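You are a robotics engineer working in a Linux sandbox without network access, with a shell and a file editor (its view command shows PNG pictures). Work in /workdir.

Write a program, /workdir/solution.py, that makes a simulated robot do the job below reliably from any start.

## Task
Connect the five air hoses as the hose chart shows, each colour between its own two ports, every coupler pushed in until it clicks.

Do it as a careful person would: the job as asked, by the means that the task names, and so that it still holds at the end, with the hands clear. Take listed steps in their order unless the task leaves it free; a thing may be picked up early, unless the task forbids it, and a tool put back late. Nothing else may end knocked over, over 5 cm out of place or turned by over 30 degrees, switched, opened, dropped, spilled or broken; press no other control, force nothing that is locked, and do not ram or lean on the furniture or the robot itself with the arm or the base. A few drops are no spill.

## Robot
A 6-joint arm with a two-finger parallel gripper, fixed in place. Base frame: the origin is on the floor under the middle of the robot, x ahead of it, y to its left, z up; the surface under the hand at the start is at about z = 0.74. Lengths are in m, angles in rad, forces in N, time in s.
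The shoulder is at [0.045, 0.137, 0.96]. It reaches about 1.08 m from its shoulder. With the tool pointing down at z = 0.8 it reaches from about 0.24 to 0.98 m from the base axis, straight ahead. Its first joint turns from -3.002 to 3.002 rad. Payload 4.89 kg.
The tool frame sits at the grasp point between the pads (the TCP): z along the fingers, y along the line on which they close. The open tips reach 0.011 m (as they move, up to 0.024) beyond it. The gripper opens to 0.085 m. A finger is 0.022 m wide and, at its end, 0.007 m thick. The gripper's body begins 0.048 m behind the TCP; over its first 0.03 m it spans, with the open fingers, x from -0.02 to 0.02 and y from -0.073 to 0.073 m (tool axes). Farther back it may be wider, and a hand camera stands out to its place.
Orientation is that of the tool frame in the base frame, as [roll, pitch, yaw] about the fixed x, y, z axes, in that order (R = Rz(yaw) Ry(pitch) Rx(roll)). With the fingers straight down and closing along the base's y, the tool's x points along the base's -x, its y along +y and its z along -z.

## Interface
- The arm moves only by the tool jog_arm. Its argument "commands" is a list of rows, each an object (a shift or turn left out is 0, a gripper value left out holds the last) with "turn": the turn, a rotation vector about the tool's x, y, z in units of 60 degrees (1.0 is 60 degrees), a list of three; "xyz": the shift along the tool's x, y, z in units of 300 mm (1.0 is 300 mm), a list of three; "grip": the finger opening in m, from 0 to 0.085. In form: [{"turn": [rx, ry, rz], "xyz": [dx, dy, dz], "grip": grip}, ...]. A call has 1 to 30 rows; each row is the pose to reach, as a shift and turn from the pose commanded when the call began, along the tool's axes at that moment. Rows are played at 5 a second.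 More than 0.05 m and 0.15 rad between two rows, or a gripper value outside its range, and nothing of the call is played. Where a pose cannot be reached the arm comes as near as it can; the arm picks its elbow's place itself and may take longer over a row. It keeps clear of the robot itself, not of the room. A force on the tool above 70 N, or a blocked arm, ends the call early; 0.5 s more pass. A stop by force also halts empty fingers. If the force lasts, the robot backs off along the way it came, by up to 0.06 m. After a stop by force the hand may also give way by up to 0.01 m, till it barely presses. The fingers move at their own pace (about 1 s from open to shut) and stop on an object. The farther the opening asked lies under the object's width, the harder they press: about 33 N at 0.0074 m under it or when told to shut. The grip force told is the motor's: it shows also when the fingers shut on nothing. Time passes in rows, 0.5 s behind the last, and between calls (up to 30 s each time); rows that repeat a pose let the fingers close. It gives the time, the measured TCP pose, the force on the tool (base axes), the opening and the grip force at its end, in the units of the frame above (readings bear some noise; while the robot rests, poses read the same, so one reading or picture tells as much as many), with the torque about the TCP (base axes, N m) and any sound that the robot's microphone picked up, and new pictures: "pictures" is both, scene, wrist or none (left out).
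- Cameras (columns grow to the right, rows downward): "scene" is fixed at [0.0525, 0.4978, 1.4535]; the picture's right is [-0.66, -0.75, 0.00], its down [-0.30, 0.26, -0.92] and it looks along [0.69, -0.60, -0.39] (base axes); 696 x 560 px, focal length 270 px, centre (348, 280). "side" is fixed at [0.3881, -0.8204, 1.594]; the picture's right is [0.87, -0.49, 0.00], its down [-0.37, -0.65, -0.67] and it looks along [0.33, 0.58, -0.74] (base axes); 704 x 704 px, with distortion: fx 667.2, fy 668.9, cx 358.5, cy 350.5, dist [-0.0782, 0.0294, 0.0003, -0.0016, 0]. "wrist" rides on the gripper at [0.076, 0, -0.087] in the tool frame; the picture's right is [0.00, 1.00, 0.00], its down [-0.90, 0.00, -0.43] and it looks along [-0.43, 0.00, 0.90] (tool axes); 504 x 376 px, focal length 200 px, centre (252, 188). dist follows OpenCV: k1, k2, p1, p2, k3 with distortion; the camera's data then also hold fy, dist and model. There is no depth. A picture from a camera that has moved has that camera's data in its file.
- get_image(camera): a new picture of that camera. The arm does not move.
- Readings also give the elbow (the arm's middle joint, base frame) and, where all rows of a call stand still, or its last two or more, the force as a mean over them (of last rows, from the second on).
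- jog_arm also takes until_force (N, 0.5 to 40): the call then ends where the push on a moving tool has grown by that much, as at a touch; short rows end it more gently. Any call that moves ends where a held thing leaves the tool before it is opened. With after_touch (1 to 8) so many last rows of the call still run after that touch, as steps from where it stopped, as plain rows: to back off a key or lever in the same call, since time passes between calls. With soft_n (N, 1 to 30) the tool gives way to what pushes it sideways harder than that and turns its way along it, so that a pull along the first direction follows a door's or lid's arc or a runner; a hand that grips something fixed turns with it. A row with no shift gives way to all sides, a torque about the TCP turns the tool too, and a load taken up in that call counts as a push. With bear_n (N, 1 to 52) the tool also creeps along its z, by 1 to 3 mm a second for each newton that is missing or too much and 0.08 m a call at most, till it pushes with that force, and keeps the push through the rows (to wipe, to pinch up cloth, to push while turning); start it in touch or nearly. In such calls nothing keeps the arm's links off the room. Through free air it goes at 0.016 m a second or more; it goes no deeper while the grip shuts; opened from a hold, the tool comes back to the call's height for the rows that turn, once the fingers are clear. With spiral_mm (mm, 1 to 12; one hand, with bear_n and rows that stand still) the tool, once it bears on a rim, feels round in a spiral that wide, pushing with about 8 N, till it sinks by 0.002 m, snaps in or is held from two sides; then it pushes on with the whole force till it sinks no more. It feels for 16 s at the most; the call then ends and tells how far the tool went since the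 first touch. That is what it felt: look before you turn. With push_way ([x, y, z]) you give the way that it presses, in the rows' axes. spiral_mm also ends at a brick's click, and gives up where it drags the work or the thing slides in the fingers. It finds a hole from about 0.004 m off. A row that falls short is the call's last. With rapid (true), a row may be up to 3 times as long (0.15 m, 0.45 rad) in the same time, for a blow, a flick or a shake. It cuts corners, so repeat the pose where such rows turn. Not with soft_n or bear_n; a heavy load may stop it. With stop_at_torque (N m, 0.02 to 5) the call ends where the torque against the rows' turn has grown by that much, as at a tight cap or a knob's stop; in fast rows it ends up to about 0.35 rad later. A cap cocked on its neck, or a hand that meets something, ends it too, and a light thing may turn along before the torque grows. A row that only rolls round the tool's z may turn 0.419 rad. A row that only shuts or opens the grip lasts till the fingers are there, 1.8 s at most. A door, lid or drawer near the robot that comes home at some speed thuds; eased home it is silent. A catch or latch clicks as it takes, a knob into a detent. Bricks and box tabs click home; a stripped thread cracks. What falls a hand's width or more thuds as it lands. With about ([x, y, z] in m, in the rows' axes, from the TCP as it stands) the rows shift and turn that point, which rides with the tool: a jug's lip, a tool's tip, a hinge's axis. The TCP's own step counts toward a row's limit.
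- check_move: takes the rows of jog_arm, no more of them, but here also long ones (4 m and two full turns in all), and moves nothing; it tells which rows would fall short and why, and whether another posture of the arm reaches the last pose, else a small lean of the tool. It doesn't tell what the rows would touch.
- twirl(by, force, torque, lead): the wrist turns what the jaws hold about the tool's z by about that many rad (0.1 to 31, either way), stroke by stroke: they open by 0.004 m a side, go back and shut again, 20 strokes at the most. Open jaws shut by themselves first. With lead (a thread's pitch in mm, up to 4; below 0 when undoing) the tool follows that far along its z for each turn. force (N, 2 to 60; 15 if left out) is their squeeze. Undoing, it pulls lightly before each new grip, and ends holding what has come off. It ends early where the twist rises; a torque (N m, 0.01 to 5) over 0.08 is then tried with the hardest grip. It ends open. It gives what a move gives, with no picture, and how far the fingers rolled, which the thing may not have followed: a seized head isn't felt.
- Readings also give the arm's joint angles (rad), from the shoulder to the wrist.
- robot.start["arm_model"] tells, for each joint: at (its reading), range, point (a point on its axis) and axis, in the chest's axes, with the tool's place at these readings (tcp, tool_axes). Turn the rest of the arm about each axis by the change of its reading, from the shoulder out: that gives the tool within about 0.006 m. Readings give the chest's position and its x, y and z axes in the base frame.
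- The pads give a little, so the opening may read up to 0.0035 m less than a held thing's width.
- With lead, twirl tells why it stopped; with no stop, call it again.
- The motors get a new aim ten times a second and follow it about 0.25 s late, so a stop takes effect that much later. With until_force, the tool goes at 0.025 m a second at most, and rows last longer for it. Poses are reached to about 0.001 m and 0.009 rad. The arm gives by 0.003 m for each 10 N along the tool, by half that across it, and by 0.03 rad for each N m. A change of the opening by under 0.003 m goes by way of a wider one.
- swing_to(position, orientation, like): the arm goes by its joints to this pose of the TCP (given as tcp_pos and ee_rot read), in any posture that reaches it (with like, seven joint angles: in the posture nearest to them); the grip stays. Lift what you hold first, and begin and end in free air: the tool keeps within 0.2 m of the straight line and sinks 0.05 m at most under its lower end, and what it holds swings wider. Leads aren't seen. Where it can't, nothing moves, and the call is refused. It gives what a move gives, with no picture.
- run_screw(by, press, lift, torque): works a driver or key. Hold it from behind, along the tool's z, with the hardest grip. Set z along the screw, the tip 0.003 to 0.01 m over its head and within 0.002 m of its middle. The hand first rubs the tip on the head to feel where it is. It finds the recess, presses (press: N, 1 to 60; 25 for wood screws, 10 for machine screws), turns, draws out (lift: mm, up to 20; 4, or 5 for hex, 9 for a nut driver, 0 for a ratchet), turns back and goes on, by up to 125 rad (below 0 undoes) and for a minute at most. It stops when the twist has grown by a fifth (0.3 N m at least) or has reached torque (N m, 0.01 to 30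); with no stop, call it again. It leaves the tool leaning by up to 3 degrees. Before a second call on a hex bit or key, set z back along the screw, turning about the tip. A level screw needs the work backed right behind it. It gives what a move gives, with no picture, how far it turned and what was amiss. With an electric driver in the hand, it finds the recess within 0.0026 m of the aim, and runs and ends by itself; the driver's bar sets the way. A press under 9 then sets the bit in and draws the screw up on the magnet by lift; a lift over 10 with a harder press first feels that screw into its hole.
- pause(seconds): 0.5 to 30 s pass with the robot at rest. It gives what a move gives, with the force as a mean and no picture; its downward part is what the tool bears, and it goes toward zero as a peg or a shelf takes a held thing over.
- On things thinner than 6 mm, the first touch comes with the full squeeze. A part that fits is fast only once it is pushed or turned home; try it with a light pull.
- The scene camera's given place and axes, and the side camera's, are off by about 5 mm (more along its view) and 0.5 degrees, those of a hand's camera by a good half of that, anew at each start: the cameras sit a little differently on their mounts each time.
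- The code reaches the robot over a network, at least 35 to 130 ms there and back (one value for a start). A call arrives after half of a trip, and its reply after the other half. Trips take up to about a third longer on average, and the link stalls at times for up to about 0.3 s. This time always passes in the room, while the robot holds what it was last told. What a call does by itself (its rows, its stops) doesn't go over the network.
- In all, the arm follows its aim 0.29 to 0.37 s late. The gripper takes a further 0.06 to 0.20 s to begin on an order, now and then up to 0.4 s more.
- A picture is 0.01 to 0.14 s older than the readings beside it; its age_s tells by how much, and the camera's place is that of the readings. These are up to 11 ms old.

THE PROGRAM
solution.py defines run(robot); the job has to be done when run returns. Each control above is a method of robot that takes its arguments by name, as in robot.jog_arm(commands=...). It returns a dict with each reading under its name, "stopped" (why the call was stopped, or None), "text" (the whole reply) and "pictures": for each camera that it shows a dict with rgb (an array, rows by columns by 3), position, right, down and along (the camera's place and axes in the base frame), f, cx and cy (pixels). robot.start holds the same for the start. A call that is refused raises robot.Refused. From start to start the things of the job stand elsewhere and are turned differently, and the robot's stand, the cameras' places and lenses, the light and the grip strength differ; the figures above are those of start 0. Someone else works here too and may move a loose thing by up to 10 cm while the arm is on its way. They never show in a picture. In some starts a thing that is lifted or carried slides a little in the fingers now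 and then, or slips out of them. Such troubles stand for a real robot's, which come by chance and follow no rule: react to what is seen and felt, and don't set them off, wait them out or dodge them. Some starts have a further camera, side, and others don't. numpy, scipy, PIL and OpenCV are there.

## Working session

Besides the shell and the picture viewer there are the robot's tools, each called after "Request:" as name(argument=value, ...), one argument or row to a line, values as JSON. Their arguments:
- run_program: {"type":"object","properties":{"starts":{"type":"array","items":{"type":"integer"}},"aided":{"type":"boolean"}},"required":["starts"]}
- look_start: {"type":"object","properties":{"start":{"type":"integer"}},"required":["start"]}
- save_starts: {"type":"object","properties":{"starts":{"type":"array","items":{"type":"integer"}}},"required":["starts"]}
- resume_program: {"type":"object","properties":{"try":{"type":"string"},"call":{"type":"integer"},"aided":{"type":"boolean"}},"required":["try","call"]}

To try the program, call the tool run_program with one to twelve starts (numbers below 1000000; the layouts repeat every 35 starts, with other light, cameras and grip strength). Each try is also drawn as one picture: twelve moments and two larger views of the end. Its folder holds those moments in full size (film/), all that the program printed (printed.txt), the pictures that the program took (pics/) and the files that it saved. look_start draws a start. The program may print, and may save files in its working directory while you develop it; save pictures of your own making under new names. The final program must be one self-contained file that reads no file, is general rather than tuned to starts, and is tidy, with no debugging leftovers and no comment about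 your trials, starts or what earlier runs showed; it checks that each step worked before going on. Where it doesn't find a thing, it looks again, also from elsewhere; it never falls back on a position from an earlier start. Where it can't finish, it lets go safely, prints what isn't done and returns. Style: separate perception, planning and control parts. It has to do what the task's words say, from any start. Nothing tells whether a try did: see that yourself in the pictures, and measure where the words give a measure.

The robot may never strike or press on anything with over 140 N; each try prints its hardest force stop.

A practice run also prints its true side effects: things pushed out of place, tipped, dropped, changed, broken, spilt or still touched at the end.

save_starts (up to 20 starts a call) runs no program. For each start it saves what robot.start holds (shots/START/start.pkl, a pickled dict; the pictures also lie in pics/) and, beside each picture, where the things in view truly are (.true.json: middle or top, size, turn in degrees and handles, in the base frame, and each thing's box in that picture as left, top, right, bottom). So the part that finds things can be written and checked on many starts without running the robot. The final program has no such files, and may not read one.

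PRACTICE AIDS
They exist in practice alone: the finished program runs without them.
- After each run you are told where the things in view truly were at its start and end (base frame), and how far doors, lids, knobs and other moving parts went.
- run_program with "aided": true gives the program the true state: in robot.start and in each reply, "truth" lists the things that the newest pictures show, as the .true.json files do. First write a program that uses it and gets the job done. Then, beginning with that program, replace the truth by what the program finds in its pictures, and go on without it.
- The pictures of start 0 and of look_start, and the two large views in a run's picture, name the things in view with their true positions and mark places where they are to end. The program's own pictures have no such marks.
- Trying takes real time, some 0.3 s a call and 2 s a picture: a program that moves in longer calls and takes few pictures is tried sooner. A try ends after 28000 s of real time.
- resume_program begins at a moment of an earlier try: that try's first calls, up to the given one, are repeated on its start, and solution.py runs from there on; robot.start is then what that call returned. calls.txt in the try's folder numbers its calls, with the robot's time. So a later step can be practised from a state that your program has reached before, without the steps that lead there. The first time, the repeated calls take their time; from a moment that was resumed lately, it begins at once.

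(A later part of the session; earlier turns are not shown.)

```bash
cd /workdir && cat src/55_plan.py
```

```text
Grasp = namedtuple("Grasp", "cost coupler pose opening way_in")
Lay = namedtuple("Lay", "cost port out spot")
Tow = namedtuple("Tow", "cost colour point radius pose path")
Gaps = namedtuple("Gaps", "solid wall hose")

TRAVEL_OPENING, HOLD_OPENING, RELEASE_OPENING = 0.028, 0.015, 0.024
SLANTS = np.radians([50, 60, 40, 32])

# In the rig's frame: the line in front of the row from which ports are approached, the lane behind
# the row, and for hoses fetched from there, where the leading end is put and which way it points.
FRONT, LANE, ROW_END = 0.105, 0.11, -0.17
LAY_LINES = (FRONT, 0.135, 0.165)
PARKING = {"yellow": ((-0.175, -0.085), (0, -1)), "red": ((-0.165, 0.11), (-1, 0)), "black": ((-0.17, 0.16), (-1, 0))}

# Eye and target in the rig's frame, and the hand's heading.
CALIBRATION_VIEWS = (((0.11, -0.04, 0.22), (0.11, 0, 0.056), 0.0), ((0.25, 0, 0.22), (0.33, 0, 0.056), -1.5),
                     ((0.36, -0.13, 0.16), (0.36, 0, 0.056), 0.0), ((0.53, -0.03, 0.22), (0.53, 0, 0.056), 0.0),
                     ((0.44, 0, 0.22), (0.36, 0, 0.056), 1.3))
CHART_VIEWS = [((u, v, w), (0.125 + u / 2, 0.32, 0.13))
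               for u, v, w in ((0.25, -0.1, 0.4), (0.1, -0.02, 0.36), (0.42, -0.02, 0.36), (0.25, 0.03, 0.33))]

by_cost = attrgetter("cost")


def grip_pose(coupler, side, slant, depth):
    """The tool pose that comes at the coupler from the side, at a slant, and leaves its nipple free.

    The pads' deepest corner passes the coupler's axis by depth. At a steep slant their
    other corner lies beside the nipple, and has to stay above the port's ring.
    """
    axis = coupler.axis
    z, x = np.cos(slant) * axis - np.sin(slant) * side, np.sin(slant) * axis + np.cos(slant) * side
    corner = behind_tip(coupler, (0.0125 if slant > 1 else 0.0095) + 0.022 * np.sin(slant)) - depth * side
    return Pose(corner - finger_reach(HOLD_OPENING) * z + 0.011 * x, np.array([x, np.cross(z, x), z]).T)


def usual_hold(colour, slant=SLANTS[0]):
    """A coupler's pose in the tool frame under a full grip."""
    coupler = Coupler(colour, np.zeros(3), -UP, 1.0)
    return in_tool(grip_pose(coupler, across(UP), slant, 0.009), coupler)


def upright_pose(held, tip, side, tilt=np.zeros(3)):
    """The tool pose that stands the held coupler at tip, with the hand to that side."""
    hand_side = across(held.axis, np.array([0.0, 0.0, -1.0]))
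    frame = np.array([held.axis, hand_side, np.cross(held.axis, hand_side)])
    R = turn(tilt) @ np.array([-UP, side, np.cross(-UP, side)]).T @ frame
    return Pose(tip - R @ held.tip, R)


def pinch_opening(radius):
    return round(2 * radius + 0.013, 3)


def pinch_pose(point, way, radius, pitch=0.0, roll=0.0):
    """The tool pose with the finger tips either side of a lying hose or coupler that runs that way."""
    R = np.array([way, np.cross(-UP, way), -UP]).T @ turn([0, pitch, 0]) @ turn([roll, 0, 0])
    opening = pinch_opening(radius)
    corner = np.array([-0.011 * np.sign(pitch), 0, finger_reach(opening)])
    sink = radius if radius == HOSE_RADIUS else 0.0005 + 0.008 * abs(pitch)
    return Pose(point - R @ corner + (abs(roll) * (opening / 2 + 0.0077) - sink) * UP, R)


def finger_tips(pose, opening):
    balls = hand_balls(opening)
    return pose.p + balls[balls[:, 3] == 0, :3] @ pose.R.T


class Planner:
    """Finds poses and ways for the hand that keep clear of the scene."""

    def __init__(self, kinematics, camera_in_tool, scene):
        self.kinematics, self.camera_in_tool, self.scene = kinematics, camera_in_tool, scene

    # ---- Free ways -------------------------------------------------------------------

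    def room(self, poses, opening, hoses, held=None):
        """For each pose, the gaps to anything solid (-1 out of reach), to standing and to lying hoses."""
        balls = hand_balls(opening)
        if held is not None:
            balls = np.r_[balls, np.c_[behind_tip(held, [0.003, 0.008, 0.018, 0.03]), [0.003, 0.003, 0.008, 0.008]]]
        postures = [self.kinematics.posture(pose) for pose in poses]
        gaps = np.full((3, len(poses)), -1.0)
        able = [i for i, (_, slack) in enumerate(postures) if slack > 0]
        if able:
            elbow, end, bend, centre = np.array([postures[i][0] for i in able]).transpose(1, 0, 2)
            links = np.stack([centre, bend, (bend + end) / 2, end, 0.75 * end + 0.25 * elbow], axis=1)
            points = np.concatenate([[poses[i].p + balls[:, :3] @ poses[i].R.T for i in able], links], axis=1)
            distances = np.array([np.minimum(self.scene.distance(points), points[..., 2] - self.scene.rig.table + 0.002),
                                  self.scene.wall_distance(points), hoses.query(points, distance_upper_bound=0.08)[0]])
            gaps[:, able] = (distances - np.r_[balls[:, 3], [0.055] * links.shape[1]]).min(axis=2)
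        return Gaps(*gaps)

    def back_in_reach(self, pose, opening, hoses, held):
        """For a pose at a limit of the arm: a pose near it that is free and in reach, or None."""
        ways = unit(np.array([way for way in product((0, 1, -1), (0, 1, -1), (1, 0)) if any(way)]))
        poses = list(filter(self.kinematics.reaches, [moved(pose, far * way) for far in (0.015, 0.03, 0.06) for way in ways]))
        return poses[np.minimum(self.room(poses, opening, hoses, held).solid, 0.003).argmax()] if poses else None

    def route(self, start, goal, opening, held=None, allowed=None):
        """The waypoints of the best way from start to goal, or None."""
        (along, back, _), hoses = self.scene.rig.axes.T, self.scene.hoses(held and held.colour)
        if not self.kinematics.reaches(start):
            inside = self.back_in_reach(start, opening, hoses, held)
            rest = inside and self.route(inside, goal, opening, held, allowed)
            return rest and [inside] + rest
        end_gaps = np.clip(self.room([start, goal], opening, hoses, held)[:2], [[-0.003], [-0.2]], 0.02)

        def exits(pose):
            steps = [0.05 * UP, 0.12 * UP, 0.2 * UP, 0.3 * UP, -0.08 * pose.R[:, 2], -0.16 * pose.R[:, 2],
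                     0.04 * UP - 0.06 * back, 0.12 * UP - 0.12 * back, 0.28 * UP - 0.12 * back,
                     0.06 * UP - 0.1 * along, 0.06 * UP + 0.1 * along, 0.25 * UP - 0.12 * along]
            return [pose] + [moved(pose, step) for step in steps]

        @lru_cache(None)
        def leg(i, j):
            if i == j:
                return 0.0
            poses = self.kinematics.between(stops[i], stops[j], 0.012)
            gaps = self.room(poses, opening, hoses, held)
            away = np.linalg.norm([pose.p for pose in poses] - np.array([start.p, goal.p])[:, None], axis=2)
            margins = np.minimum(0.02, (end_gaps[..., None] - 0.002 + [[[0.12]], [[0.3]]] * away).min(axis=1))
            if np.any(gaps[:2] < margins) or (allowed and not all(map(allowed, poses))):
                return np.inf
            return length(i, j) + 3 * np.clip(0.015 - gaps.hose, 0, 0.04).sum()

        def length(i, j):
            return np.linalg.norm(stops[i].p - stops[j].p)

        stops = exits(start) + exits(goal)
        last = len(stops) // 2
        best_cost, best = np.inf, None
        for least, i, j in sorted((length(0, i) + length(i, j) + length(j, last), i, j)
                                  for i in range(last) for j in range(last, len(stops))):
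            if least > best_cost - 0.02:
                break
            cost = leg(0, i) + leg(j, last)
            if cost + length(i, j) < best_cost and cost + leg(i, j) < best_cost:
                best_cost, best = cost + leg(i, j), [stops[k] for k in (i, j) if k not in (0, last)] + [goal]
        return best

    # ---- Places to look from ---------------------------------------------------------

    def first_clear(self, poses):
        gaps = np.min(self.room(poses, TRAVEL_OPENING, self.scene.hoses()), axis=0)
        return next((pose for pose, gap in zip(poses, gaps) if gap > 0.02), None)

    def view_pose(self, eye, target):
        """A clear pose that looks at the target from eye, or from as near to it as it can; or None."""
        inward = unit((self.kinematics.shoulder - eye) * [1, 1, 0])
        return self.first_clear([aim_camera(self.camera_in_tool, eye + pull * inward, target)
                                 for pull in sorted(np.arange(-0.2, 0.4, 0.02), key=abs)])

    def survey_views(self, shift):
        """Poses high over the table that between them show all of it."""
        rig, columns = self.scene.rig, shift + np.array([-0.06, 0.28, 0.62])
        return [self.view_pose(rig.to_base((u, v, 0.43)), rig.to_base((u, aim, 0)))
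                for v, aim, order in ((-0.2, -0.06, -1), (0.14, 0.04, 1)) for u in columns[::order]]

    def views_round(self, target, distance, count, twist):
        """Clear poses that see the target from well-spread sides."""
        ways = [UP] + [turn(UP * (around + twist)) @ [np.sin(lean), 0, np.cos(lean)]
                       for lean in (0.35, 0.62) for around in np.arange(12) * np.pi / 6]
        options = [(way, reach, heading) for way in ways for reach in (distance, distance + 0.08, distance + 0.16)
                   if self.scene.rig.first_hit(target + reach * way, -way[None])[0] > reach - 0.012
                   for heading in (0.0, -1.2, 1.2)]
        poses = [aim_camera(self.camera_in_tool, target + reach * way, target, heading)
                 for way, reach, heading in options]
        gaps = np.min(self.room(poses, TRAVEL_OPENING, self.scene.hoses()), axis=0)
        options = [(way, 2.5 * reach + 0.1 * abs(heading), pose)
                   for (way, reach, heading), pose, gap in zip(options, poses, gaps) if gap > 0.02]
        chosen = []
        while options and len(chosen) < count:
            others = np.array([way for way, _, _ in chosen] or [UP])
            chosen.append(max(options, key=lambda e: np.linalg.norm(others - e[0], axis=1).min() - e[1]))
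        chosen.sort(key=lambda e: np.arctan2(e[0][1], -e[0][0]))
        return [pose for _, _, pose in chosen]

    def port_views(self):
        """Low poses in front of the row that show the couplers in the ports from the side."""
        rig = self.scene.rig
        offsets = [turn(UP * around) @ [0, -np.cos(rise), np.sin(rise)] * reach for rise, reach, around
                   in product((0.35, 0.55, 0.75, 1.0), (0.22, 0.28, 0.35), (0, 0.45, -0.45, 0.8, -0.8))]
        return [self.first_clear([aim_camera(self.camera_in_tool, rig.to_base(target + offset), rig.to_base(target))
                                  for offset in offsets])
                for target in np.array([(u, 0, 0.075) for u in (0.04, 0.22, 0.39, 0.57)])]

    # ---- Gripping a coupler ----------------------------------------------------------

    def grasps(self, coupler):
        """The ways to grip a coupler so that it can be plugged, the best first."""
        hoses, rated = self.scene.hoses(coupler.colour), []
        for grasp in sorted(self._grips_over_table(coupler), key=by_cost):
            if rated and grasp.cost > min(other.cost for other in rated) + 0.15:
                break
            way_in = [moved(grasp.pose, step * grasp.way_in) for step in (0, 0.006, 0.015, 0.028, 0.045)]
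            gaps = self.room(way_in, grasp.opening, hoses)
            if gaps.solid.min() < 0.0015 or gaps.wall.min() < -0.022:
                continue
            shut, tips = self.room(way_in[:3], HOLD_OPENING, hoses), finger_tips(grasp.pose, grasp.opening)
            if shut.solid.min() > 0.001:
                pinch = min(hoses.query(tips)[0].min(), shut.hose[0] if shut.hose[0] > 0 else 1)
                cost = (grasp.cost + 60 * max(0.008 - self.scene.distance(tips).min(), 0)
                        + 15 * max(0.01 - gaps.wall.min(), 0)
                        + 500 * max(0.004 - pinch, 0) + 4 * np.clip(0.008 - gaps.hose, 0, 0.04).sum())
                rated.append(grasp._replace(cost=cost))
        return sorted(rated, key=by_cost)

    def strain(self, held):
        """A cost for how near its limits the arm has to work to plug a coupler that it holds so."""
        rig = self.scene.rig
        tips = rig.ports[self.scene.ends_out(held.colour)] - 0.03 * rig.back - SEATED_DEPTH * UP
        return 15 * max([0] + [0.01 - self.kinematics.slack(upright_pose(held, tip, -rig.back)) for tip in tips])

    def _grips_over_table(self, coupler):
        rolls = np.radians(np.r_[-180:-20:10, -20:20:4, 20:180:10])
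        slants = {slant: 0.5 * abs(slant - SLANTS[0]) + self.strain(usual_hold(coupler.colour, slant)) for slant in SLANTS}
        for roll, slant, opening in product(rolls, slants, (TRAVEL_OPENING, 0.022)):
            side = turn(coupler.axis * roll) @ across(coupler.axis)
            pose, balls = grip_pose(coupler, side, slant, 0.0), hand_balls(opening)
            spare = (pose.p[2] + balls[:, :3] @ pose.R[2] - balls[:, 3]).min() - self.scene.rig.table - 0.0012
            depth = min(0.009, spare / max(side[2], 0.01))
            if depth >= 0.0035 and pose.R[2, 2] < -0.3:
                cost = (slants[slant] + 0.3 * abs(pose.R[2, 1]) + 40 * (TRAVEL_OPENING - opening)
                        + 200 * max(0.006 - depth, 0) + 20 * (0.009 - depth))
                for way_in in (across(pose.R[:, 1]), -pose.R[:, 2]):
                    yield Grasp(cost, coupler, moved(pose, -depth * side), opening, way_in)

    # ---- Towing a lying hose ---------------------------------------------------------

    def pinches(self, colour, line, costs):
        """The ways to pinch a hose by its leading coupler or further back, the best first, with their indices.

        A coupler is pinched by its upper half, so that the fingers stay above hoses beside it.
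        """
        scene, hoses, options = self.scene, self.scene.hoses(colour), []
        coupler = end_coupler(colour, line, scene.rig.table)
        places = [(index, line[index], unit(line[index - 3] - line[index + 3]), HOSE_RADIUS)
                  for index in range(12, len(line) - 12, 2)]
        if begins_with_coupler(line, scene.clouds[colour]):
            places.append((4, behind_tip(coupler, GRIP_AT), coupler.axis, BODY_RADIUS))
        for index, point, way, radius in places:
            tips = finger_tips(pinch_pose(point, way, radius), pinch_opening(radius))
            crowding = 0.009 - min(hoses.query(tips)[0].min(), hoses.query(line[index - 2:index + 3])[0].min() - 0.002)
            if crowding < 0.005 and costs[index] < np.inf:
                cost = (costs[index] + 120 * max(crowding, 0) + 50 * max(0.012 - scene.distance(tips).min(), 0)
                        + scene.times_tried(colour, point))
                rolls = (0, 0.08, -0.08) + (0.16, -0.16, 0.28, -0.28) * (radius == BODY_RADIUS)
                options += [(cost + 0.5 * abs(pitch) + 4 * abs(roll) + 0.02 * (sign < 0), index, point, sign * way,
                             radius, pitch, roll)
                            for sign, pitch, roll in product((1, -1), (0, 0.25, -0.25, 0.5, -0.5), rolls)]
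        for cost, index, point, way, radius, pitch, roll in sorted(options, key=lambda option: option[0]):
            yield index, Tow(cost, colour, point, radius, pinch_pose(point, way, radius, pitch, roll), None)

    def tow(self, colour, line, costs, path_of, least_gap=0.002):
        """The best pinch on the line whose path (by index and pose) keeps the gap, or None."""
        hoses = self.scene.hoses(colour)
        for index, tow in self.pinches(colour, line, costs):
            pose = tow.pose
            if np.min(self.room([pose, moved(pose, 0.05 * UP)], pinch_opening(tow.radius), hoses)[:2]) > 0.0015:
                path = path_of(index, pose)
                if path and np.min(self.room(self.kinematics.along([pose] + path), HOLD_OPENING, hoses)[:2]) > least_gap:
                    return tow._replace(path=path)
        return None

    def lead(self, colour, line, stops):
        """A tow that leads the end at which the line begins through stops: places and ways in the rig's frame."""
        rig, stubs, unseen = self.scene.rig, LINE_STEP * np.arange(len(line)), max(shortfall(colour, line) - 0.02, 0)

        def path_of(index, pose):
            lift, heading = (0.025 + 0.75 * stubs[index]) * UP, unit(line[0] - line[max(index, 7)])
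            path = [moved(pose, lift)]
            for place, way in stops:
                way = rig.axes[:, :2] @ way
                swing = turn(UP * np.arctan2(np.cross(heading, way)[2], heading @ way))
                end = rig.to_base((*place, HOSE_RADIUS)) - unseen * way
                path.append(Pose(end + swing @ (pose.p - line[0]) + lift, swing @ pose.R))
            return path + [moved(path[-1], 0.005 * UP - lift)]

        return self.tow(colour, line, np.where(stubs < 0.6 * stubs[-1], 8 * stubs, np.inf), path_of)

    def fetch(self, colour, line):
        """A tow along the lane behind the row and out past its end."""
        line = min(line, line[::-1], key=lambda way: self.scene.rig.to_rig(way[0])[0])
        u = self.scene.rig.to_rig(line[0])[0]
        lane = [((place, LANE), (-1, 0)) for place in (u - 0.06, ROW_END + 0.02) if ROW_END < place < u]
        return self.lead(colour, line, lane + [PARKING.get(colour, PARKING["black"])])

    def loosen(self, colour, line):
        """A short tow, by whatever part can be pinched, to the side that has more room."""
        hoses, back = self.scene.hoses(colour), self.scene.rig.back

        def room_at(way, point):
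            return min(hoses.query(point + way)[0], self.scene.distance((point + way)[None])[0] - 0.02)

        def path_of(index, pose):
            way = max((step * back for step in (0.04, -0.04, 0.07)), key=lambda way: room_at(way, line[index]))
            return [moved(pose, step) for step in (0.03 * UP, 0.03 * UP + way, 0.005 * UP + way)]

        along = self.scene.rig.to_rig(line)[:, 0]
        return self.tow(colour, line, 3 * (along - along.min()), path_of)

    def unthread(self, colour, line):
        """The next tow for a hose that is jammed in the fold between the chart's board and its base.

        The chart is so light that it follows any pull. So the end that comes out at its side is swung
        into line with the fold, and then levered out of it: the hand tilts, and holds the board's edge
        back with its knuckle. If that is out of reach, the corner is drawn nearer for the while.
        """
        chart, table = self.scene.chart, self.scene.rig.table
        side = np.sign((line[chart.distance(line).argmin()] - chart.foot) @ chart.right)
        out, astray = side * chart.right, chart.corner(side) - self.scene.chart_at_first.corner(side)
        line = max(line, line[::-1], key=lambda way: way[0] @ out)
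        x, y = np.array([out, chart.back]) @ (line - chart.corner(side)).T
        fold = line[np.argmax((x < 0) & (y < 0))]

        def swing(index, pose):
            spoke = line[index] - fold
            angle = np.arctan2(spoke @ chart.back + 0.015, spoke @ out) * np.cross(chart.back, out)
            return [Pose(fold + R @ (pose.p - fold) + 0.005 * UP, R @ pose.R) for R in turn(np.outer([0, 0.5, 1], angle))]

        def lever(index, pose):
            tips = pose.p + finger_reach(2 * HOSE_RADIUS) * pose.R[:, 2]
            start = np.r_[tips[:2], table] + (0.014 - y[index]) * chart.back
            for share, roll in product((1, 0.5, 0), (0, 0.1, 0.2, 0.3)) if pose.R[:, 0] @ out > 0 else ():
                path = []
                for tilt, on, put_back in ((0, 0, 0), (0, 0, share), (0.3, 0, share), (0.6, 0.019, share), (0.9, 0.035, share)):
                    R = turn(roll * np.cross(chart.back, UP) + (tilt - np.arcsin(pose.R[:, 2] @ out)) * np.cross(out, UP))
                    way = on * out + (0.008 + 0.01 * tilt) * UP - put_back * astray
                    path.append(Pose(start + way + R @ (pose.p - tips), R @ pose.R))
                if all(map(self.kinematics.reaches, path)):
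                    return path + [moved(path[-1], 0.008 * out - 0.025 * chart.back)]
            return None

        def draw(index, pose):
            return [moved(pose, 0.005 * UP + step * unit(line[index] - fold)) for step in (0, 0.05)]

        outside, inside = np.where(x > 0.015, 0, np.inf), np.where(y < -0.015, -5 * x, np.inf)
        if y[np.argmax(x < 0.025)] > 0.028:
            tow = self.tow(colour, line, outside - 5 * x, swing)
        else:
            tow = self.tow(colour, line, outside + np.where(x < 0.045, 40 * x, np.inf), lever, -np.inf)
        return tow or self.tow(colour, line, inside, draw)

    def spread(self, colour, line):
        """A tow that brings one end to open table in front of the row."""
        rig, hoses, tows = self.scene.rig, self.scene.hoses(colour), []
        for way in (line, line[::-1]):
            if self.scene.is_far_in(way[0]):
                continue
            u, sign = rig.to_rig(way[0])[0], np.sign((way[0] - way[-1]) @ rig.along)
            places = [(np.clip(u + sign * on, -0.25, 0.8), v) for on in (0.04, 0.1) for v in (-0.14, -0.1, -0.18)]
            place = max(places, key=lambda place: min(hoses.query(rig.to_base((*place, 0)))[0], 0.05))
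            tows.append(self.lead(colour, way, [(place, (sign, 0))]))
        return min(filter(None, tows), key=by_cost, default=None)

    # ---- Bringing a coupler to its port ----------------------------------------------

    def lay_at(self, colour, port, out):
        """The cost and place of laying a hose from a port along the front of the row, so far out."""
        rig, other = self.scene.rig, sum(self.scene.wiring[colour]) - port
        onward = rig.along * np.sign(other - port)
        spot = rig.to_base((PORTS[port, 0], -out, 0.003)) + 0.85 * HOSE_LENGTH[colour] * onward
        near = self.scene.hoses(colour).query([spot, spot - 0.025 * onward])[0].min()
        hemmed = self.scene.wall_distance(spot - 0.08 * onward + 0.15 * UP)
        under_arch = self.scene.wall_distance(self.scene.nut(other) + 0.1 * UP) < 0
        cost = (15 * max(0.035 - near, 0) + 3 * abs(out - LAY_LINES[int(other < port)]) + 6 * max(0.12 - hemmed, 0)
                + 0.3 * under_arch + 0.25 * self.scene.times_tried(colour, spot))
        return Lay(cost, port, out, spot)

    def lay(self, coupler):
        """For a hose's first coupler: its port, chosen so that the hose trails toward the other."""
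        first, last = self.scene.wiring[coupler.colour]
        heading = coupler.axis @ self.scene.rig.along
        ports = [port for port, sign in ((last, -1), (first, 1)) if sign * heading < 0.75]
        return min((self.lay_at(coupler.colour, port, out) for port in ports for out in LAY_LINES), key=by_cost)

    def above_port(self, held, port, height):
        """The pose with the held coupler upright so high over the port, the hand where it has most room."""
        rig, hoses = self.scene.rig, self.scene.hoses(held.colour)
        headings = np.radians([0, -10, 10, -20, 20])
        seats = [upright_pose(held, rig.ports[port] - SEATED_DEPTH * UP, turn(UP * heading) @ -rig.back)
                 for heading in headings]
        gaps = self.room(seats, RELEASE_OPENING, hoses).solid
        seat = seats[np.argmax(np.minimum(gaps, 0.003) - 0.004 * np.abs(headings))]
        return moved(seat, (SEATED_DEPTH + height) * UP)

    def off_port(self, held, port):
        """The pose with the open fingers just drawn off a coupler in its port."""
        seat = self.above_port(held, port, -SEATED_DEPTH)
        poses = [moved(seat, lift * UP - 0.035 * across(UP, seat.R[:, 2])) for lift in (0.008, 0.02, 0.032)]
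        return next(filter(self.kinematics.reaches, poses), poses[-1])

    def from_best_side(self, held, port, path_of):
        """The path (by the side the hand is on) that leads on to the port with the least out of reach."""
        scene, above, best = self.scene, self.above_port(held, port, 0.014), (np.inf, None)
        away = UP * np.sign(2 * port - sum(scene.wiring[held.colour]))
        for heading in (0, 0.3, 0.6, -0.3, 0.9, -0.6, 1.2, -0.9):
            path = path_of(turn(away * heading) @ -scene.rig.back)
            misses = sum(not self.kinematics.reaches(pose) for pose in path[:1] + self.kinematics.along(path + [above]))
            best = min(best, (misses, path), key=lambda option: option[0])
            if misses == 0:
                break
        return best[1]

    def before_port(self, held, port):
        """The pose from which the held coupler is brought in under the standing hoses."""
        tip = self.scene.rig.ports[port] + 0.025 * UP - FRONT * self.scene.rig.back
        return self.from_best_side(held, port, lambda side: [upright_pose(held, tip, side)])[0]

    def laying(self, held, lay, start):
        """Waypoints up from start till the hose hangs over its spot, and from there down to before the port."""
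        rig, length = self.scene.rig, HOSE_LENGTH[held.colour]
        last = rig.ports[lay.port] + 0.025 * UP - lay.out * rig.back
        onward = rig.along * np.sign((lay.spot - last) @ rig.along)
        first = lay.spot - 0.115 * onward + (length - 0.055) * UP
        u, v, _ = rig.to_rig(in_base(start, held).tip)
        places = [(u, v)]
        if self.scene.is_behind_row(start.p) and not self.scene.seated:
            places = [(u - 0.1 * in_base(start, held).axis @ rig.along, min(v, LANE))]
        elif self.scene.is_behind_row(start.p) or u < 0:
            places += [(min(u, ROW_END), v), (min(u, ROW_END), -lay.out)]
        tips = [rig.to_base((*place, length + 0.04)) for place in places] + [first + 0.09 * UP]
        tips += [last + (first - last) * [1 - np.sin(angle), 1 - np.sin(angle), np.cos(angle)]
                 for angle in np.linspace(0, np.pi / 2, 7)]
        leans = 0.7 * np.r_[np.ones(len(places) + 3), 0.9, 0.7, 0.4, 0.15, 0]
        path = self.from_best_side(held, lay.port, lambda side: [
            upright_pose(held, tip, side, lean * np.cross(UP, onward)) for tip, lean in zip(tips, leans)])
        return [list(filter(self.kinematics.reaches, part)) for part in (path[:-7], path[-7:])]

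    def on_leash(self, held, start):
        """A test of poses: the held end stays near its hose's seated end, and in front of the row."""
        scene = self.scene
        anchor = scene.nut(scene.ends_in(held.colour)[0])

        def stretch(pose):
            return np.linalg.norm(behind_tip(in_base(pose, held), NUT_END) - anchor)

        longest = max(0.88 * HOSE_LENGTH[held.colour], stretch(start) + 0.012)
        return lambda pose: stretch(pose) < longest and not scene.is_behind_row(in_base(pose, held).tip)
```

```bash
cd /workdir && cat src/70_arm.py src/80_job.py
```

```text
# ======================================================================================
# Control
# ======================================================================================

COMPLIANCE = 0.00042


class Arm:
    """Moves the tool along lists of poses and keeps the newest readings."""

    def __init__(self, robot):
        self.robot, self.kinematics, self.mount = robot, Kinematics(robot.start), Mount()
        self.clicks = 0
        self._note(robot.start)
        given = View(robot.start["pictures"]["wrist"], self.pose, self.opening, self.mount).given
        self.camera_in_tool = Pose(self.pose.R.T @ (given.p - self.pose.p), self.pose.R.T @ given.R)

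    def _note(self, reply):
        self.pose = Pose(np.array(reply["tcp_pos"]), Rotation.from_euler("xyz", reply["ee_rot"]).as_matrix())
        self.opening = reply["opening"]
        self.force = np.array(reply.get("mean force", reply["wrist_force"]))
        self.stopped = reply["stopped"] or "out of reach" in reply["text"]
        self.clicks += any(word in str(reply.get("heard", "")) for word in ("snap", "click"))

    def follow(self, poses, grip=None, **options):
        """Plays the poses; False if the arm was stopped on the way or fell short."""
        for first in range(0, len(poses), 30):
            p, R = self.pose
            rows = [{"xyz": (R.T @ (pose.p - p) / 0.3).tolist(),
                     "turn": (turn_vector(R.T @ pose.R) / (np.pi / 3)).tolist()}
                    for pose in poses[first:first + 30]]
            if grip is not None:
                rows = [dict(row, grip=float(grip)) for row in rows]
            self._note(self.robot.jog_arm(commands=rows, **options))
            if self.stopped:
                return False
        return True

    def move(self, *goals, step=0.04, grip=None, **options):
        poses = [self.pose]
        for goal in goals:
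            poses += self.kinematics.between(poses[-1], goal, step)
        return self.follow(poses[1:], grip, **options)

    def shift(self, way, **options):
        return self.move(moved(self.pose, way), **options)

    def reach(self, goal):
        """Moves to a pose near by and corrects what is left."""
        for _ in range(3):
            self.move(goal, step=0.012)
            if np.linalg.norm(self.pose.p - goal.p) < 0.0004:
                break

    def ease(self):
        """Gives way to the force on the tool until it hardly presses."""
        for _ in range(3):
            self.rest(0.5)
            if np.linalg.norm(self.force) < 2.0:
                break
            self.shift(self.force * COMPLIANCE)

    def feel_in(self):
        """Bears down and feels round for a hole, then pushes on."""
        self.follow([self.pose] * 3, bear_n=25, spiral_mm=5, push_way=(self.pose.R.T @ -UP).tolist())

    def is_held_down(self):
        """Whether a light pull meets resistance at once; afterwards it pushes home again."""
        self.ease()
        low = self.pose.p[2]
        for _ in range(4):
            self.shift(0.001 * UP)
            self.rest(0.5)
            if self.force[2] < -2.5:
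                break
        holds = self.force[2] < -2.5 and self.pose.p[2] - low < 0.003
        self.shift(-0.008 * UP, step=0.002, until_force=10)
        self.ease()
        return holds

    def rest(self, seconds):
        self._note(self.robot.pause(seconds=seconds))

    def set_grip(self, width):
        self.follow([self.pose] * 4, width)

    def look(self):
        self.rest(0.5)
        picture = self.robot.get_image(camera="wrist")["pictures"]["wrist"]
        return View(picture, self.pose, self.opening, self.mount)


class Setback(Exception):
    """A step did not work; the job goes on from a new look."""


class Job:
    TRIES, TOWS = 12, 6

    def __init__(self, robot):
        self.arm, self.refused = Arm(robot), robot.Refused
        self.scene = self.planner = self.held = None
        self.hints, self.surveys = {}, 0
        self.tries, self.tows, self.misses = Counter(), Counter(), Counter()

    # ---- Looking ---------------------------------------------------------------------

    def look_from(self, eye, target, heading=0.0):
        """A view from high up, taken before the scene is known."""
        arm = self.arm
        inward = unit((arm.kinematics.shoulder - eye) * [1, 1, 0])
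        for pull in sorted(np.arange(-0.2, 0.5, 0.01), key=abs):
            pose = aim_camera(arm.camera_in_tool, eye + pull * inward, target, heading)
            if arm.kinematics.reaches(pose):
                arm.move(pose)
                break
        return arm.look()

    def set_up(self):
        """Finds the rig, calibrates the camera on its ports and reads the chart."""
        for x, y in ((0.6, -0.2), (0.55, 0.0), (0.5, -0.35), (0.7, -0.1), (0.4, -0.1), (0.6, 0.25)):
            view = self.look_from(np.array([x, y, 1.22]), np.array([x + 0.06, y, NOMINAL_TABLE]))
            self.arm.mount.white = table_colour(view)
            rough = find_rig(view)
            rig = rough and calibrate([self.look_from(rough.to_base(eye), rough.to_base(target), heading)
                                       for eye, target, heading in CALIBRATION_VIEWS], rough, self.arm.mount)
            if rig:
                break
        else:
            raise Setback("the row of valves and cylinders was not found")
        for eye, target in CHART_VIEWS:
            view = self.look_from(rig.to_base(eye), rig.to_base(target))
            chart = find_chart(view, rig.table)
            wiring = chart and read_chart(view, chart)
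            if wiring:
                self.scene = Scene(rig, chart, wiring)
                self.planner = Planner(self.arm.kinematics, self.arm.camera_in_tool, self.scene)
                return
        raise Setback("the hose chart could not be read")

    def look(self):
        view = self.arm.look()
        view.mask(self.scene.rig, self.scene.chart)
        return view

    def look_round(self, poses):
        return [self.look() for pose in poses if self.go(pose)]

    def survey(self):
        """Looks over the whole table; gives the views and the centre lines of the loose hoses."""
        scene, lines = self.scene, {}
        self.surveys += 1
        views = self.look_round(self.planner.survey_views(0.03 * (self.surveys % 3 - 1)))
        for colour, points in lying_hoses(views, scene.rig).items() if len(views) > 1 else ():
            line = None if scene.ends_in(colour) else centre_line(points)
            if line is not None:
                lines[colour] = line
                scene.note_line(colour, line, points)
        return views, lines

    def check_chart(self):
        """Makes sure where the chart stands before the hand works near it."""
        scene = self.scene
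        for eye, target in CHART_VIEWS:
            if self.go(self.planner.view_pose(scene.rig.to_base(eye), scene.rig.to_base(target))):
                chart = find_chart(self.arm.look(), scene.rig.table)
                if chart:
                    scene.chart = chart
                    return

    def note_cloud(self, views, colour, middle, reach):
        """Renews that part of a hose's cloud which lies within reach of the middle."""
        scene = self.scene
        old, new = scene.clouds[colour], hose_cloud(views, colour, scene.rig, scene.chart, middle, reach)
        scene.clouds[colour] = np.r_[new, old[np.linalg.norm(old - middle, axis=1) >= reach]]
        return new

    def free_couplers(self, views, colour, cloud, allowance=0.0):
        seated = [self.scene.seated_coupler(colour, port) for port in self.scene.ends_in(colour)]
        return [coupler for coupler in find_couplers(views, colour, cloud, allowance)
                if all(apart(coupler, other) > 0.012 for other in seated)]

    def inspect(self, expected):
        """Looks closely at where a coupler is expected; gives the views and the coupler."""
        colour, place = expected.colour, behind_tip(expected, GRIP_AT)
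        views = self.look_round(self.planner.views_round(place, 0.2, 4, 0.2 * self.tries[colour]))
        clouds = {other: self.note_cloud(views, other, place, 0.12) for other in filter(self.scene.ends_out, COLOURS)}
        found = self.free_couplers(views, colour, clouds[colour]) + [fit_coupler(views, expected)]
        found = list(filter(is_sure, found + [fit_coupler(views, flipped(coupler)) for coupler in found]))
        if not found:
            raise Setback("the coupler is not where it was expected")
        best = max(found, key=lambda one: one.score - 2 * apart(one, expected) + 0.008 * one.axis @ expected.axis)
        return views, settle(best, self.scene.rig.table)

    # ---- Moving ----------------------------------------------------------------------

    def go(self, goal, opening=TRAVEL_OPENING):
        """Takes the empty hand to a pose; False if there is none, no way, or the arm was stopped."""
        route = goal and self.planner.route(self.arm.pose, goal, opening)
        return bool(route) and self.arm.move(*route, grip=opening)

    def carry(self, *goals, step=0.022):
        done = self.arm.move(*goals, step=step)
        if self.arm.opening < 0.009:
            self.held = None
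            raise Setback("the coupler slipped out of the fingers")
        if not done:
            raise Setback("the arm was stopped while it carried a coupler")

    def carry_round(self, goal, allowed=None):
        route = self.planner.route(self.arm.pose, goal, HOLD_OPENING, self.held, allowed)
        if route is None:
            raise Setback("there is no way on with the coupler")
        self.carry(*route)

    def leave_port(self, held, port):
        """Opens the fingers a little and draws them out to the front of the row."""
        arm, self.held = self.arm, None
        arm.set_grip(RELEASE_OPENING)
        arm.move(self.planner.off_port(held, port), self.planner.before_port(held, port), step=0.015)

    def recover(self):
        """Sets down what the hand holds and frees the fingers."""
        arm, rig = self.arm, self.scene.rig
        if self.held and in_base(arm.pose, self.held).tip[2] > rig.table + 0.05:
            u, v, _ = rig.to_rig(in_base(arm.pose, self.held).tip)
            low = upright_pose(self.held, rig.to_base((u, min(v, -FRONT), 0.015)), -across(UP, arm.pose.R[:, 2]))
            arm.move(*self.planner.route(arm.pose, low, HOLD_OPENING, self.held) or [], step=0.022)
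        self.held = None
        if arm.opening < 0.02 or arm.pose.p[2] < rig.table + 0.06:
            arm.set_grip(max(arm.opening, RELEASE_OPENING))
            ways = [moved(arm.pose, 0.045 * way) for way in (-arm.pose.R[:, 2], across(arm.pose.R[:, 1]))]
            gaps = self.planner.room(ways, RELEASE_OPENING, self.scene.hoses()).solid
            arm.move(ways[np.minimum(gaps, 0.004).argmax()], step=0.015)

    # ---- Towing ----------------------------------------------------------------------

    def pinch(self, tow):
        """Shuts the fingers on a lying hose or its coupler, from above."""
        arm, colour = self.arm, tow.colour
        self.tows["chart" if colour in self.scene.caught else colour] += 1
        self.scene.tried[colour].append(tow.point)
        if not self.go(moved(tow.pose, 0.05 * UP), pinch_opening(tow.radius)):
            raise Setback("the hose cannot be pinched")
        offset = hose_offset(self.look(), colour, tow.point, unit(np.cross(UP, tow.pose.R[:, 1])), tow.radius)
        if offset is None:
            raise Setback("the hose is not where it was")
        arm.reach(moved(tow.pose, offset + 0.016 * UP))
        arm.shift(-0.0162 * UP, step=0.002, until_force=5)
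        if arm.pose.p[2] > tow.pose.p[2] + 0.0065:
            raise Setback("a finger came down on something")
        arm.set_grip(0.0)
        if not -0.004 < arm.opening - 2 * tow.radius < 0.0028:
            raise Setback("the fingers did not shut on the hose alone")

    def tow(self, tow):
        """Draws a lying hose along the planned path; if it catches on something, it is set down there."""
        arm = self.arm
        self.pinch(tow)
        if not arm.move(*tow.path, step=0.02, until_force=12):
            arm.shift(min(tow.path[-1].p[2] - arm.pose.p[2], 0) * UP, step=0.01, until_force=5)
        arm.set_grip(TRAVEL_OPENING)
        arm.shift(0.05 * UP, step=0.02)

    # ---- One end of a hose -----------------------------------------------------------

    def pick(self, views, coupler):
        """Grips the coupler and lifts it a little."""
        arm = self.arm
        grasp = next((grasp for grasp in self.planner.grasps(coupler)[:4]
                      if self.go(moved(grasp.pose, 0.04 * grasp.way_in), grasp.opening)), None)
        if grasp is None:
            raise Setback("there is no way to the coupler")
        view = self.look()
        seen = settle(fit_coupler(views + [view], coupler), self.scene.rig.table)
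        if not is_sure(seen._replace(score=match(view, seen)), 0.05) or apart(seen, coupler) > 0.004:
            raise Setback("the coupler is not where it was")
        pose = moved(grasp.pose, behind_tip(seen, GRIP_AT) - behind_tip(coupler, GRIP_AT))
        arm.reach(moved(pose, 0.016 * grasp.way_in))
        arm.shift(-0.016 * grasp.way_in, step=0.004, until_force=6)
        if (arm.pose.p - pose.p) @ grasp.way_in > 0.003:
            raise Setback("a finger came down on something")
        if not self.shut_on_coupler():
            raise Setback("the fingers did not shut on the coupler")
        held = in_tool(arm.pose, seen)
        self.held = held._replace(tip=held.tip * [1, 0, 1], axis=unit(held.axis * [1, 0, 1]))
        self.carry(moved(arm.pose, 0.03 * grasp.way_in))

    def shut_on_coupler(self):
        self.arm.set_grip(0.0)
        return 0.012 < self.arm.opening < 0.0178

    def lay_down(self, lay):
        """Lifts the hose till it hangs, and lets its other end down on the spot."""
        rising, falling = self.planner.laying(self.held, lay, self.arm.pose)
        if not rising:
            raise Setback("the hose cannot be lifted clear")
        self.carry_round(rising[0])
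        self.carry(*rising[1:])
        self.arm.rest(1.0)
        self.carry(*falling)

    def check_hold(self, limit):
        """Notes if the camera shows that the coupler has slid in the fingers by more than the limit."""
        seen = fit_held(self.look(), self.held)
        slid = np.linalg.norm(seen.tip - self.held.tip) > limit or seen.axis @ self.held.axis < np.cos(40 * limit)
        if slid and is_sure(seen):
            self.held = seen._replace(tip=seen.tip * [1, 0, 1], axis=unit(seen.axis * [1, 0, 1]))

    def plug(self, port):
        """Brings the coupler in from the front, pushes it in till it clicks and tries it with a light pull."""
        arm, above = self.arm, self.planner.above_port
        for limit in (0.005, 0.005, 0.001, 0.001):
            self.carry(above(self.held, port, 0.014), step=0.012)
            self.check_hold(limit)
            arm.reach(above(self.held, port, 0.0015))
            clicks = arm.clicks
            arm.feel_in()
            if arm.clicks == clicks and in_base(arm.pose, self.held).tip[2] < self.scene.rig.ports[port, 2] - 0.004:
                self.push_from_higher_up()
            if arm.clicks > clicks and arm.is_held_down():
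                self.scene.seated.add(port)
                return self.leave_port(self.held, port)
            arm.ease()
            arm.shift(0.014 * UP, step=0.003)
        self.carry(above(self.held, port, 0.025), self.planner.before_port(self.held, port))
        raise Setback("the coupler did not click in")

    def push_from_higher_up(self):
        """For a coupler that is stuck in its port: lets it right itself, takes a higher grip and pushes."""
        arm = self.arm
        arm.ease()
        arm.set_grip(0.017)
        if self.held.tip @ self.held.axis < 0.036:
            arm.shift(0.002 * UP)
            self.held = self.held._replace(tip=self.held.tip + 0.002 * self.held.axis)
        arm.set_grip(0.0)
        arm.shift(-0.015 * UP, step=0.003, until_force=22)

    def plug_first_end(self, lay):
        colour, scene = self.held.colour, self.scene
        scene.tried[colour].append(lay.spot)
        self.lay_down(lay)
        scene.clouds[colour] = scene.half_arch(lay.port, lay.spot)
        self.plug(lay.port)
        onward = across(UP, lay.spot - scene.nut(lay.port))
        drawn_in = 0.7 * (lay.out - 0.08) * scene.rig.back
        self.hints[colour], self.misses[colour] = Coupler(colour, lay.spot + drawn_in, unit(onward - 0.5 * UP), 1.0), 0

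    def grip_in_port(self, colour, port, lift):
        """Grips a coupler that stands in its port; False if there is none."""
        held = usual_hold(colour)
        if not self.go(self.planner.before_port(held, port), RELEASE_OPENING):
            raise Setback("there is no way to the port")
        pose = self.planner.above_port(held, port, lift - SEATED_DEPTH)
        self.arm.move(self.planner.off_port(held, port), pose, step=0.006, until_force=6)
        self.held = held if self.shut_on_coupler() else None
        if self.arm.opening < 0.009:
            self.scene.seated.discard(port)
        if self.held is None:
            self.leave_port(held, port)
        return self.held is not None

    # ---- The hoses -------------------------------------------------------------------

    def begin_hose(self, colour, views, line):
        """Plugs in the handier end of a loose hose, or first draws an end out into the open."""
        scene, options = self.scene, []
        for way in (line, line[::-1]):
            guess = end_coupler(colour, way, scene.rig.table)
            fit = fit_coupler(views, guess)
            coupler = settle(fit, scene.rig.table) if is_sure(fit) and apart(fit, guess) < 0.01 else guess
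            doubt = (5 * (bool(scene.seated) and scene.is_far_in(coupler.tip)) + 0.7 * (not begins_with_coupler(way, scene.clouds[colour]))
                     + 0.45 * scene.times_tried(colour, coupler.tip))
            options += [(grasp.cost + doubt, self.planner.lay(coupler).cost, coupler)
                        for grasp in self.planner.grasps(coupler)[:1]]
        grasp_cost, _, coupler = min(options, key=lambda option: option[0] + option[1], default=(np.inf, 0, None))
        plan = self.planner.loosen if scene.is_far_in(line) else self.planner.spread
        tow = grasp_cost > 1.0 and self.tows[colour] < self.TOWS and plan(colour, line)
        if tow:
            return self.tow(tow)
        self.tries[colour] += 1
        if coupler is None:
            raise Setback("no coupler can be gripped")
        scene.tried[colour].append(coupler.tip)
        views, coupler = self.inspect(coupler)
        lay = self.planner.lay(coupler)
        self.pick(views, coupler)
        return self.plug_first_end(lay)

    def finish_hose(self, colour):
        """Plugs in the second end; if that lies out of reach, the hose is laid anew."""
        scene = self.scene
        self.tries[colour] += 1
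        (first,), (second,) = scene.ends_in(colour), scene.ends_out(colour)
        expected = self.misses[colour] < 3 and (self.hints.pop(colour, None) or self.find_second_end(colour))
        self.misses[colour] = (self.misses[colour] + 1) % 4
        if expected:
            self.pick(*self.inspect(expected))
            self.carry_round(self.planner.before_port(self.held, second), self.planner.on_leash(self.held, self.arm.pose))
            self.plug(second)
        elif self.grip_in_port(colour, first, 0.0):
            scene.seated.discard(first)
            self.carry(moved(self.arm.pose, 0.03 * UP), step=0.003)
            self.carry(self.planner.before_port(self.held, first))
            self.plug_first_end(min((self.planner.lay_at(colour, first, out) for out in LAY_LINES), key=by_cost))

    def find_second_end(self, colour):
        """The free coupler of a begun hose, if it can be gripped in front of the row."""
        (views, _), anchor = self.survey(), self.scene.nut(self.scene.ends_in(colour)[0])
        cloud = self.note_cloud(views, colour, anchor, HOSE_LENGTH[colour] + 0.08)
        for coupler in self.free_couplers(views, colour, cloud, 0.25):
            coupler = coupler if coupler.axis @ (coupler.tip - anchor) > 0 else flipped(coupler)
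            if not self.scene.is_behind_row(coupler.tip) and self.planner.grasps(settle(coupler, self.scene.rig.table)):
                return coupler
        return None

    def step(self, colours):
        """Does the next thing for the unfinished hoses.

        Standing hoses bar the way to the back of the row. So of those that lie there, the one for the
        row's far end is connected first of all, after the others have been fetched.
        """
        scene, planner = self.scene, self.planner
        for colour in filter(scene.ends_in, colours):
            return self.finish_hose(colour)
        if self.surveys and not scene.seated:
            self.check_chart()
        views, lines = self.survey()
        for colour in colours:
            if colour not in lines:
                self.tries[colour] += 4
                raise Setback("a hose is not to be seen")
        for colour in filter(scene.caught.__contains__, colours):
            tow = self.tows["chart"] < 2 * self.TOWS and planner.unthread(colour, lines[colour])
            if tow:
                return self.tow(tow)
            self.tries[colour] += 4
            raise Setback("a hose is caught under the chart")
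        far_in = [colour for colour in colours if scene.is_far_in(lines[colour]) and self.tows[colour] < self.TOWS]
        first = max(colours, key=scene.wiring.get)
        if first in far_in and not scene.seated and self.tries[first] + self.tows[first] < 5:
            far_in.remove(first)
            colours = [first]
        for plan, colour in product((planner.fetch, planner.loosen), far_in[::-1]):
            tow = plan(colour, lines[colour])
            if tow:
                return self.tow(tow)
        return self.begin_hose(colours[0], views, lines[colours[0]])

    def check_seats(self):
        """Looks at every plugged coupler; notes those that are gone and presses home those that stand high."""
        scene, views = self.scene, self.look_round(self.planner.port_views())
        for colour in COLOURS:
            for port in scene.ends_in(colour):
                lift = seat_lift(views, scene.seated_coupler(colour, port))
                if lift == np.inf:
                    scene.seated.discard(port)
                elif lift > 0.0035:
                    self.attempt(self.press_home, colour, port, lift)

    def press_home(self, colour, port, lift):
        if self.grip_in_port(colour, port, lift):
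            self.arm.shift(-0.015 * UP, step=0.003, until_force=22)
            if self.arm.is_held_down():
                self.leave_port(self.held, port)
            else:
                self.scene.seated.discard(port)
                self.plug(port)

    def attempt(self, action, *arguments):
        try:
            action(*arguments)
        except (Setback, self.refused):
            self.recover()

    def unfinished(self):
        """The hoses still to be done; short ones first, as the longer ones arch over them."""
        return [colour for colour in sorted(COLOURS, key=HOSE_LENGTH.get)
                if self.scene.ends_out(colour) and self.tries[colour] < self.TRIES]

    def run(self):
        self.set_up()
        scene = self.scene
        for _ in range(3):
            while self.unfinished():
                self.attempt(self.step, self.unfinished())
            self.attempt(self.check_seats)
            if not self.unfinished():
                break
        self.go(self.planner.view_pose(scene.rig.to_base((0.3, -0.3, 0.45)), scene.rig.to_base((0.3, 0, 0.05))))
        for colour in COLOURS:
            for port in scene.ends_out(colour):
                print(f"Not done: the {colour} hose is not connected to {PORT_NAMES[port]}.")


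def run(robot):
    try:
        Job(robot).run()
    except Setback as setback:
        print(f"Not done: no hose is connected, as {setback}.")
```

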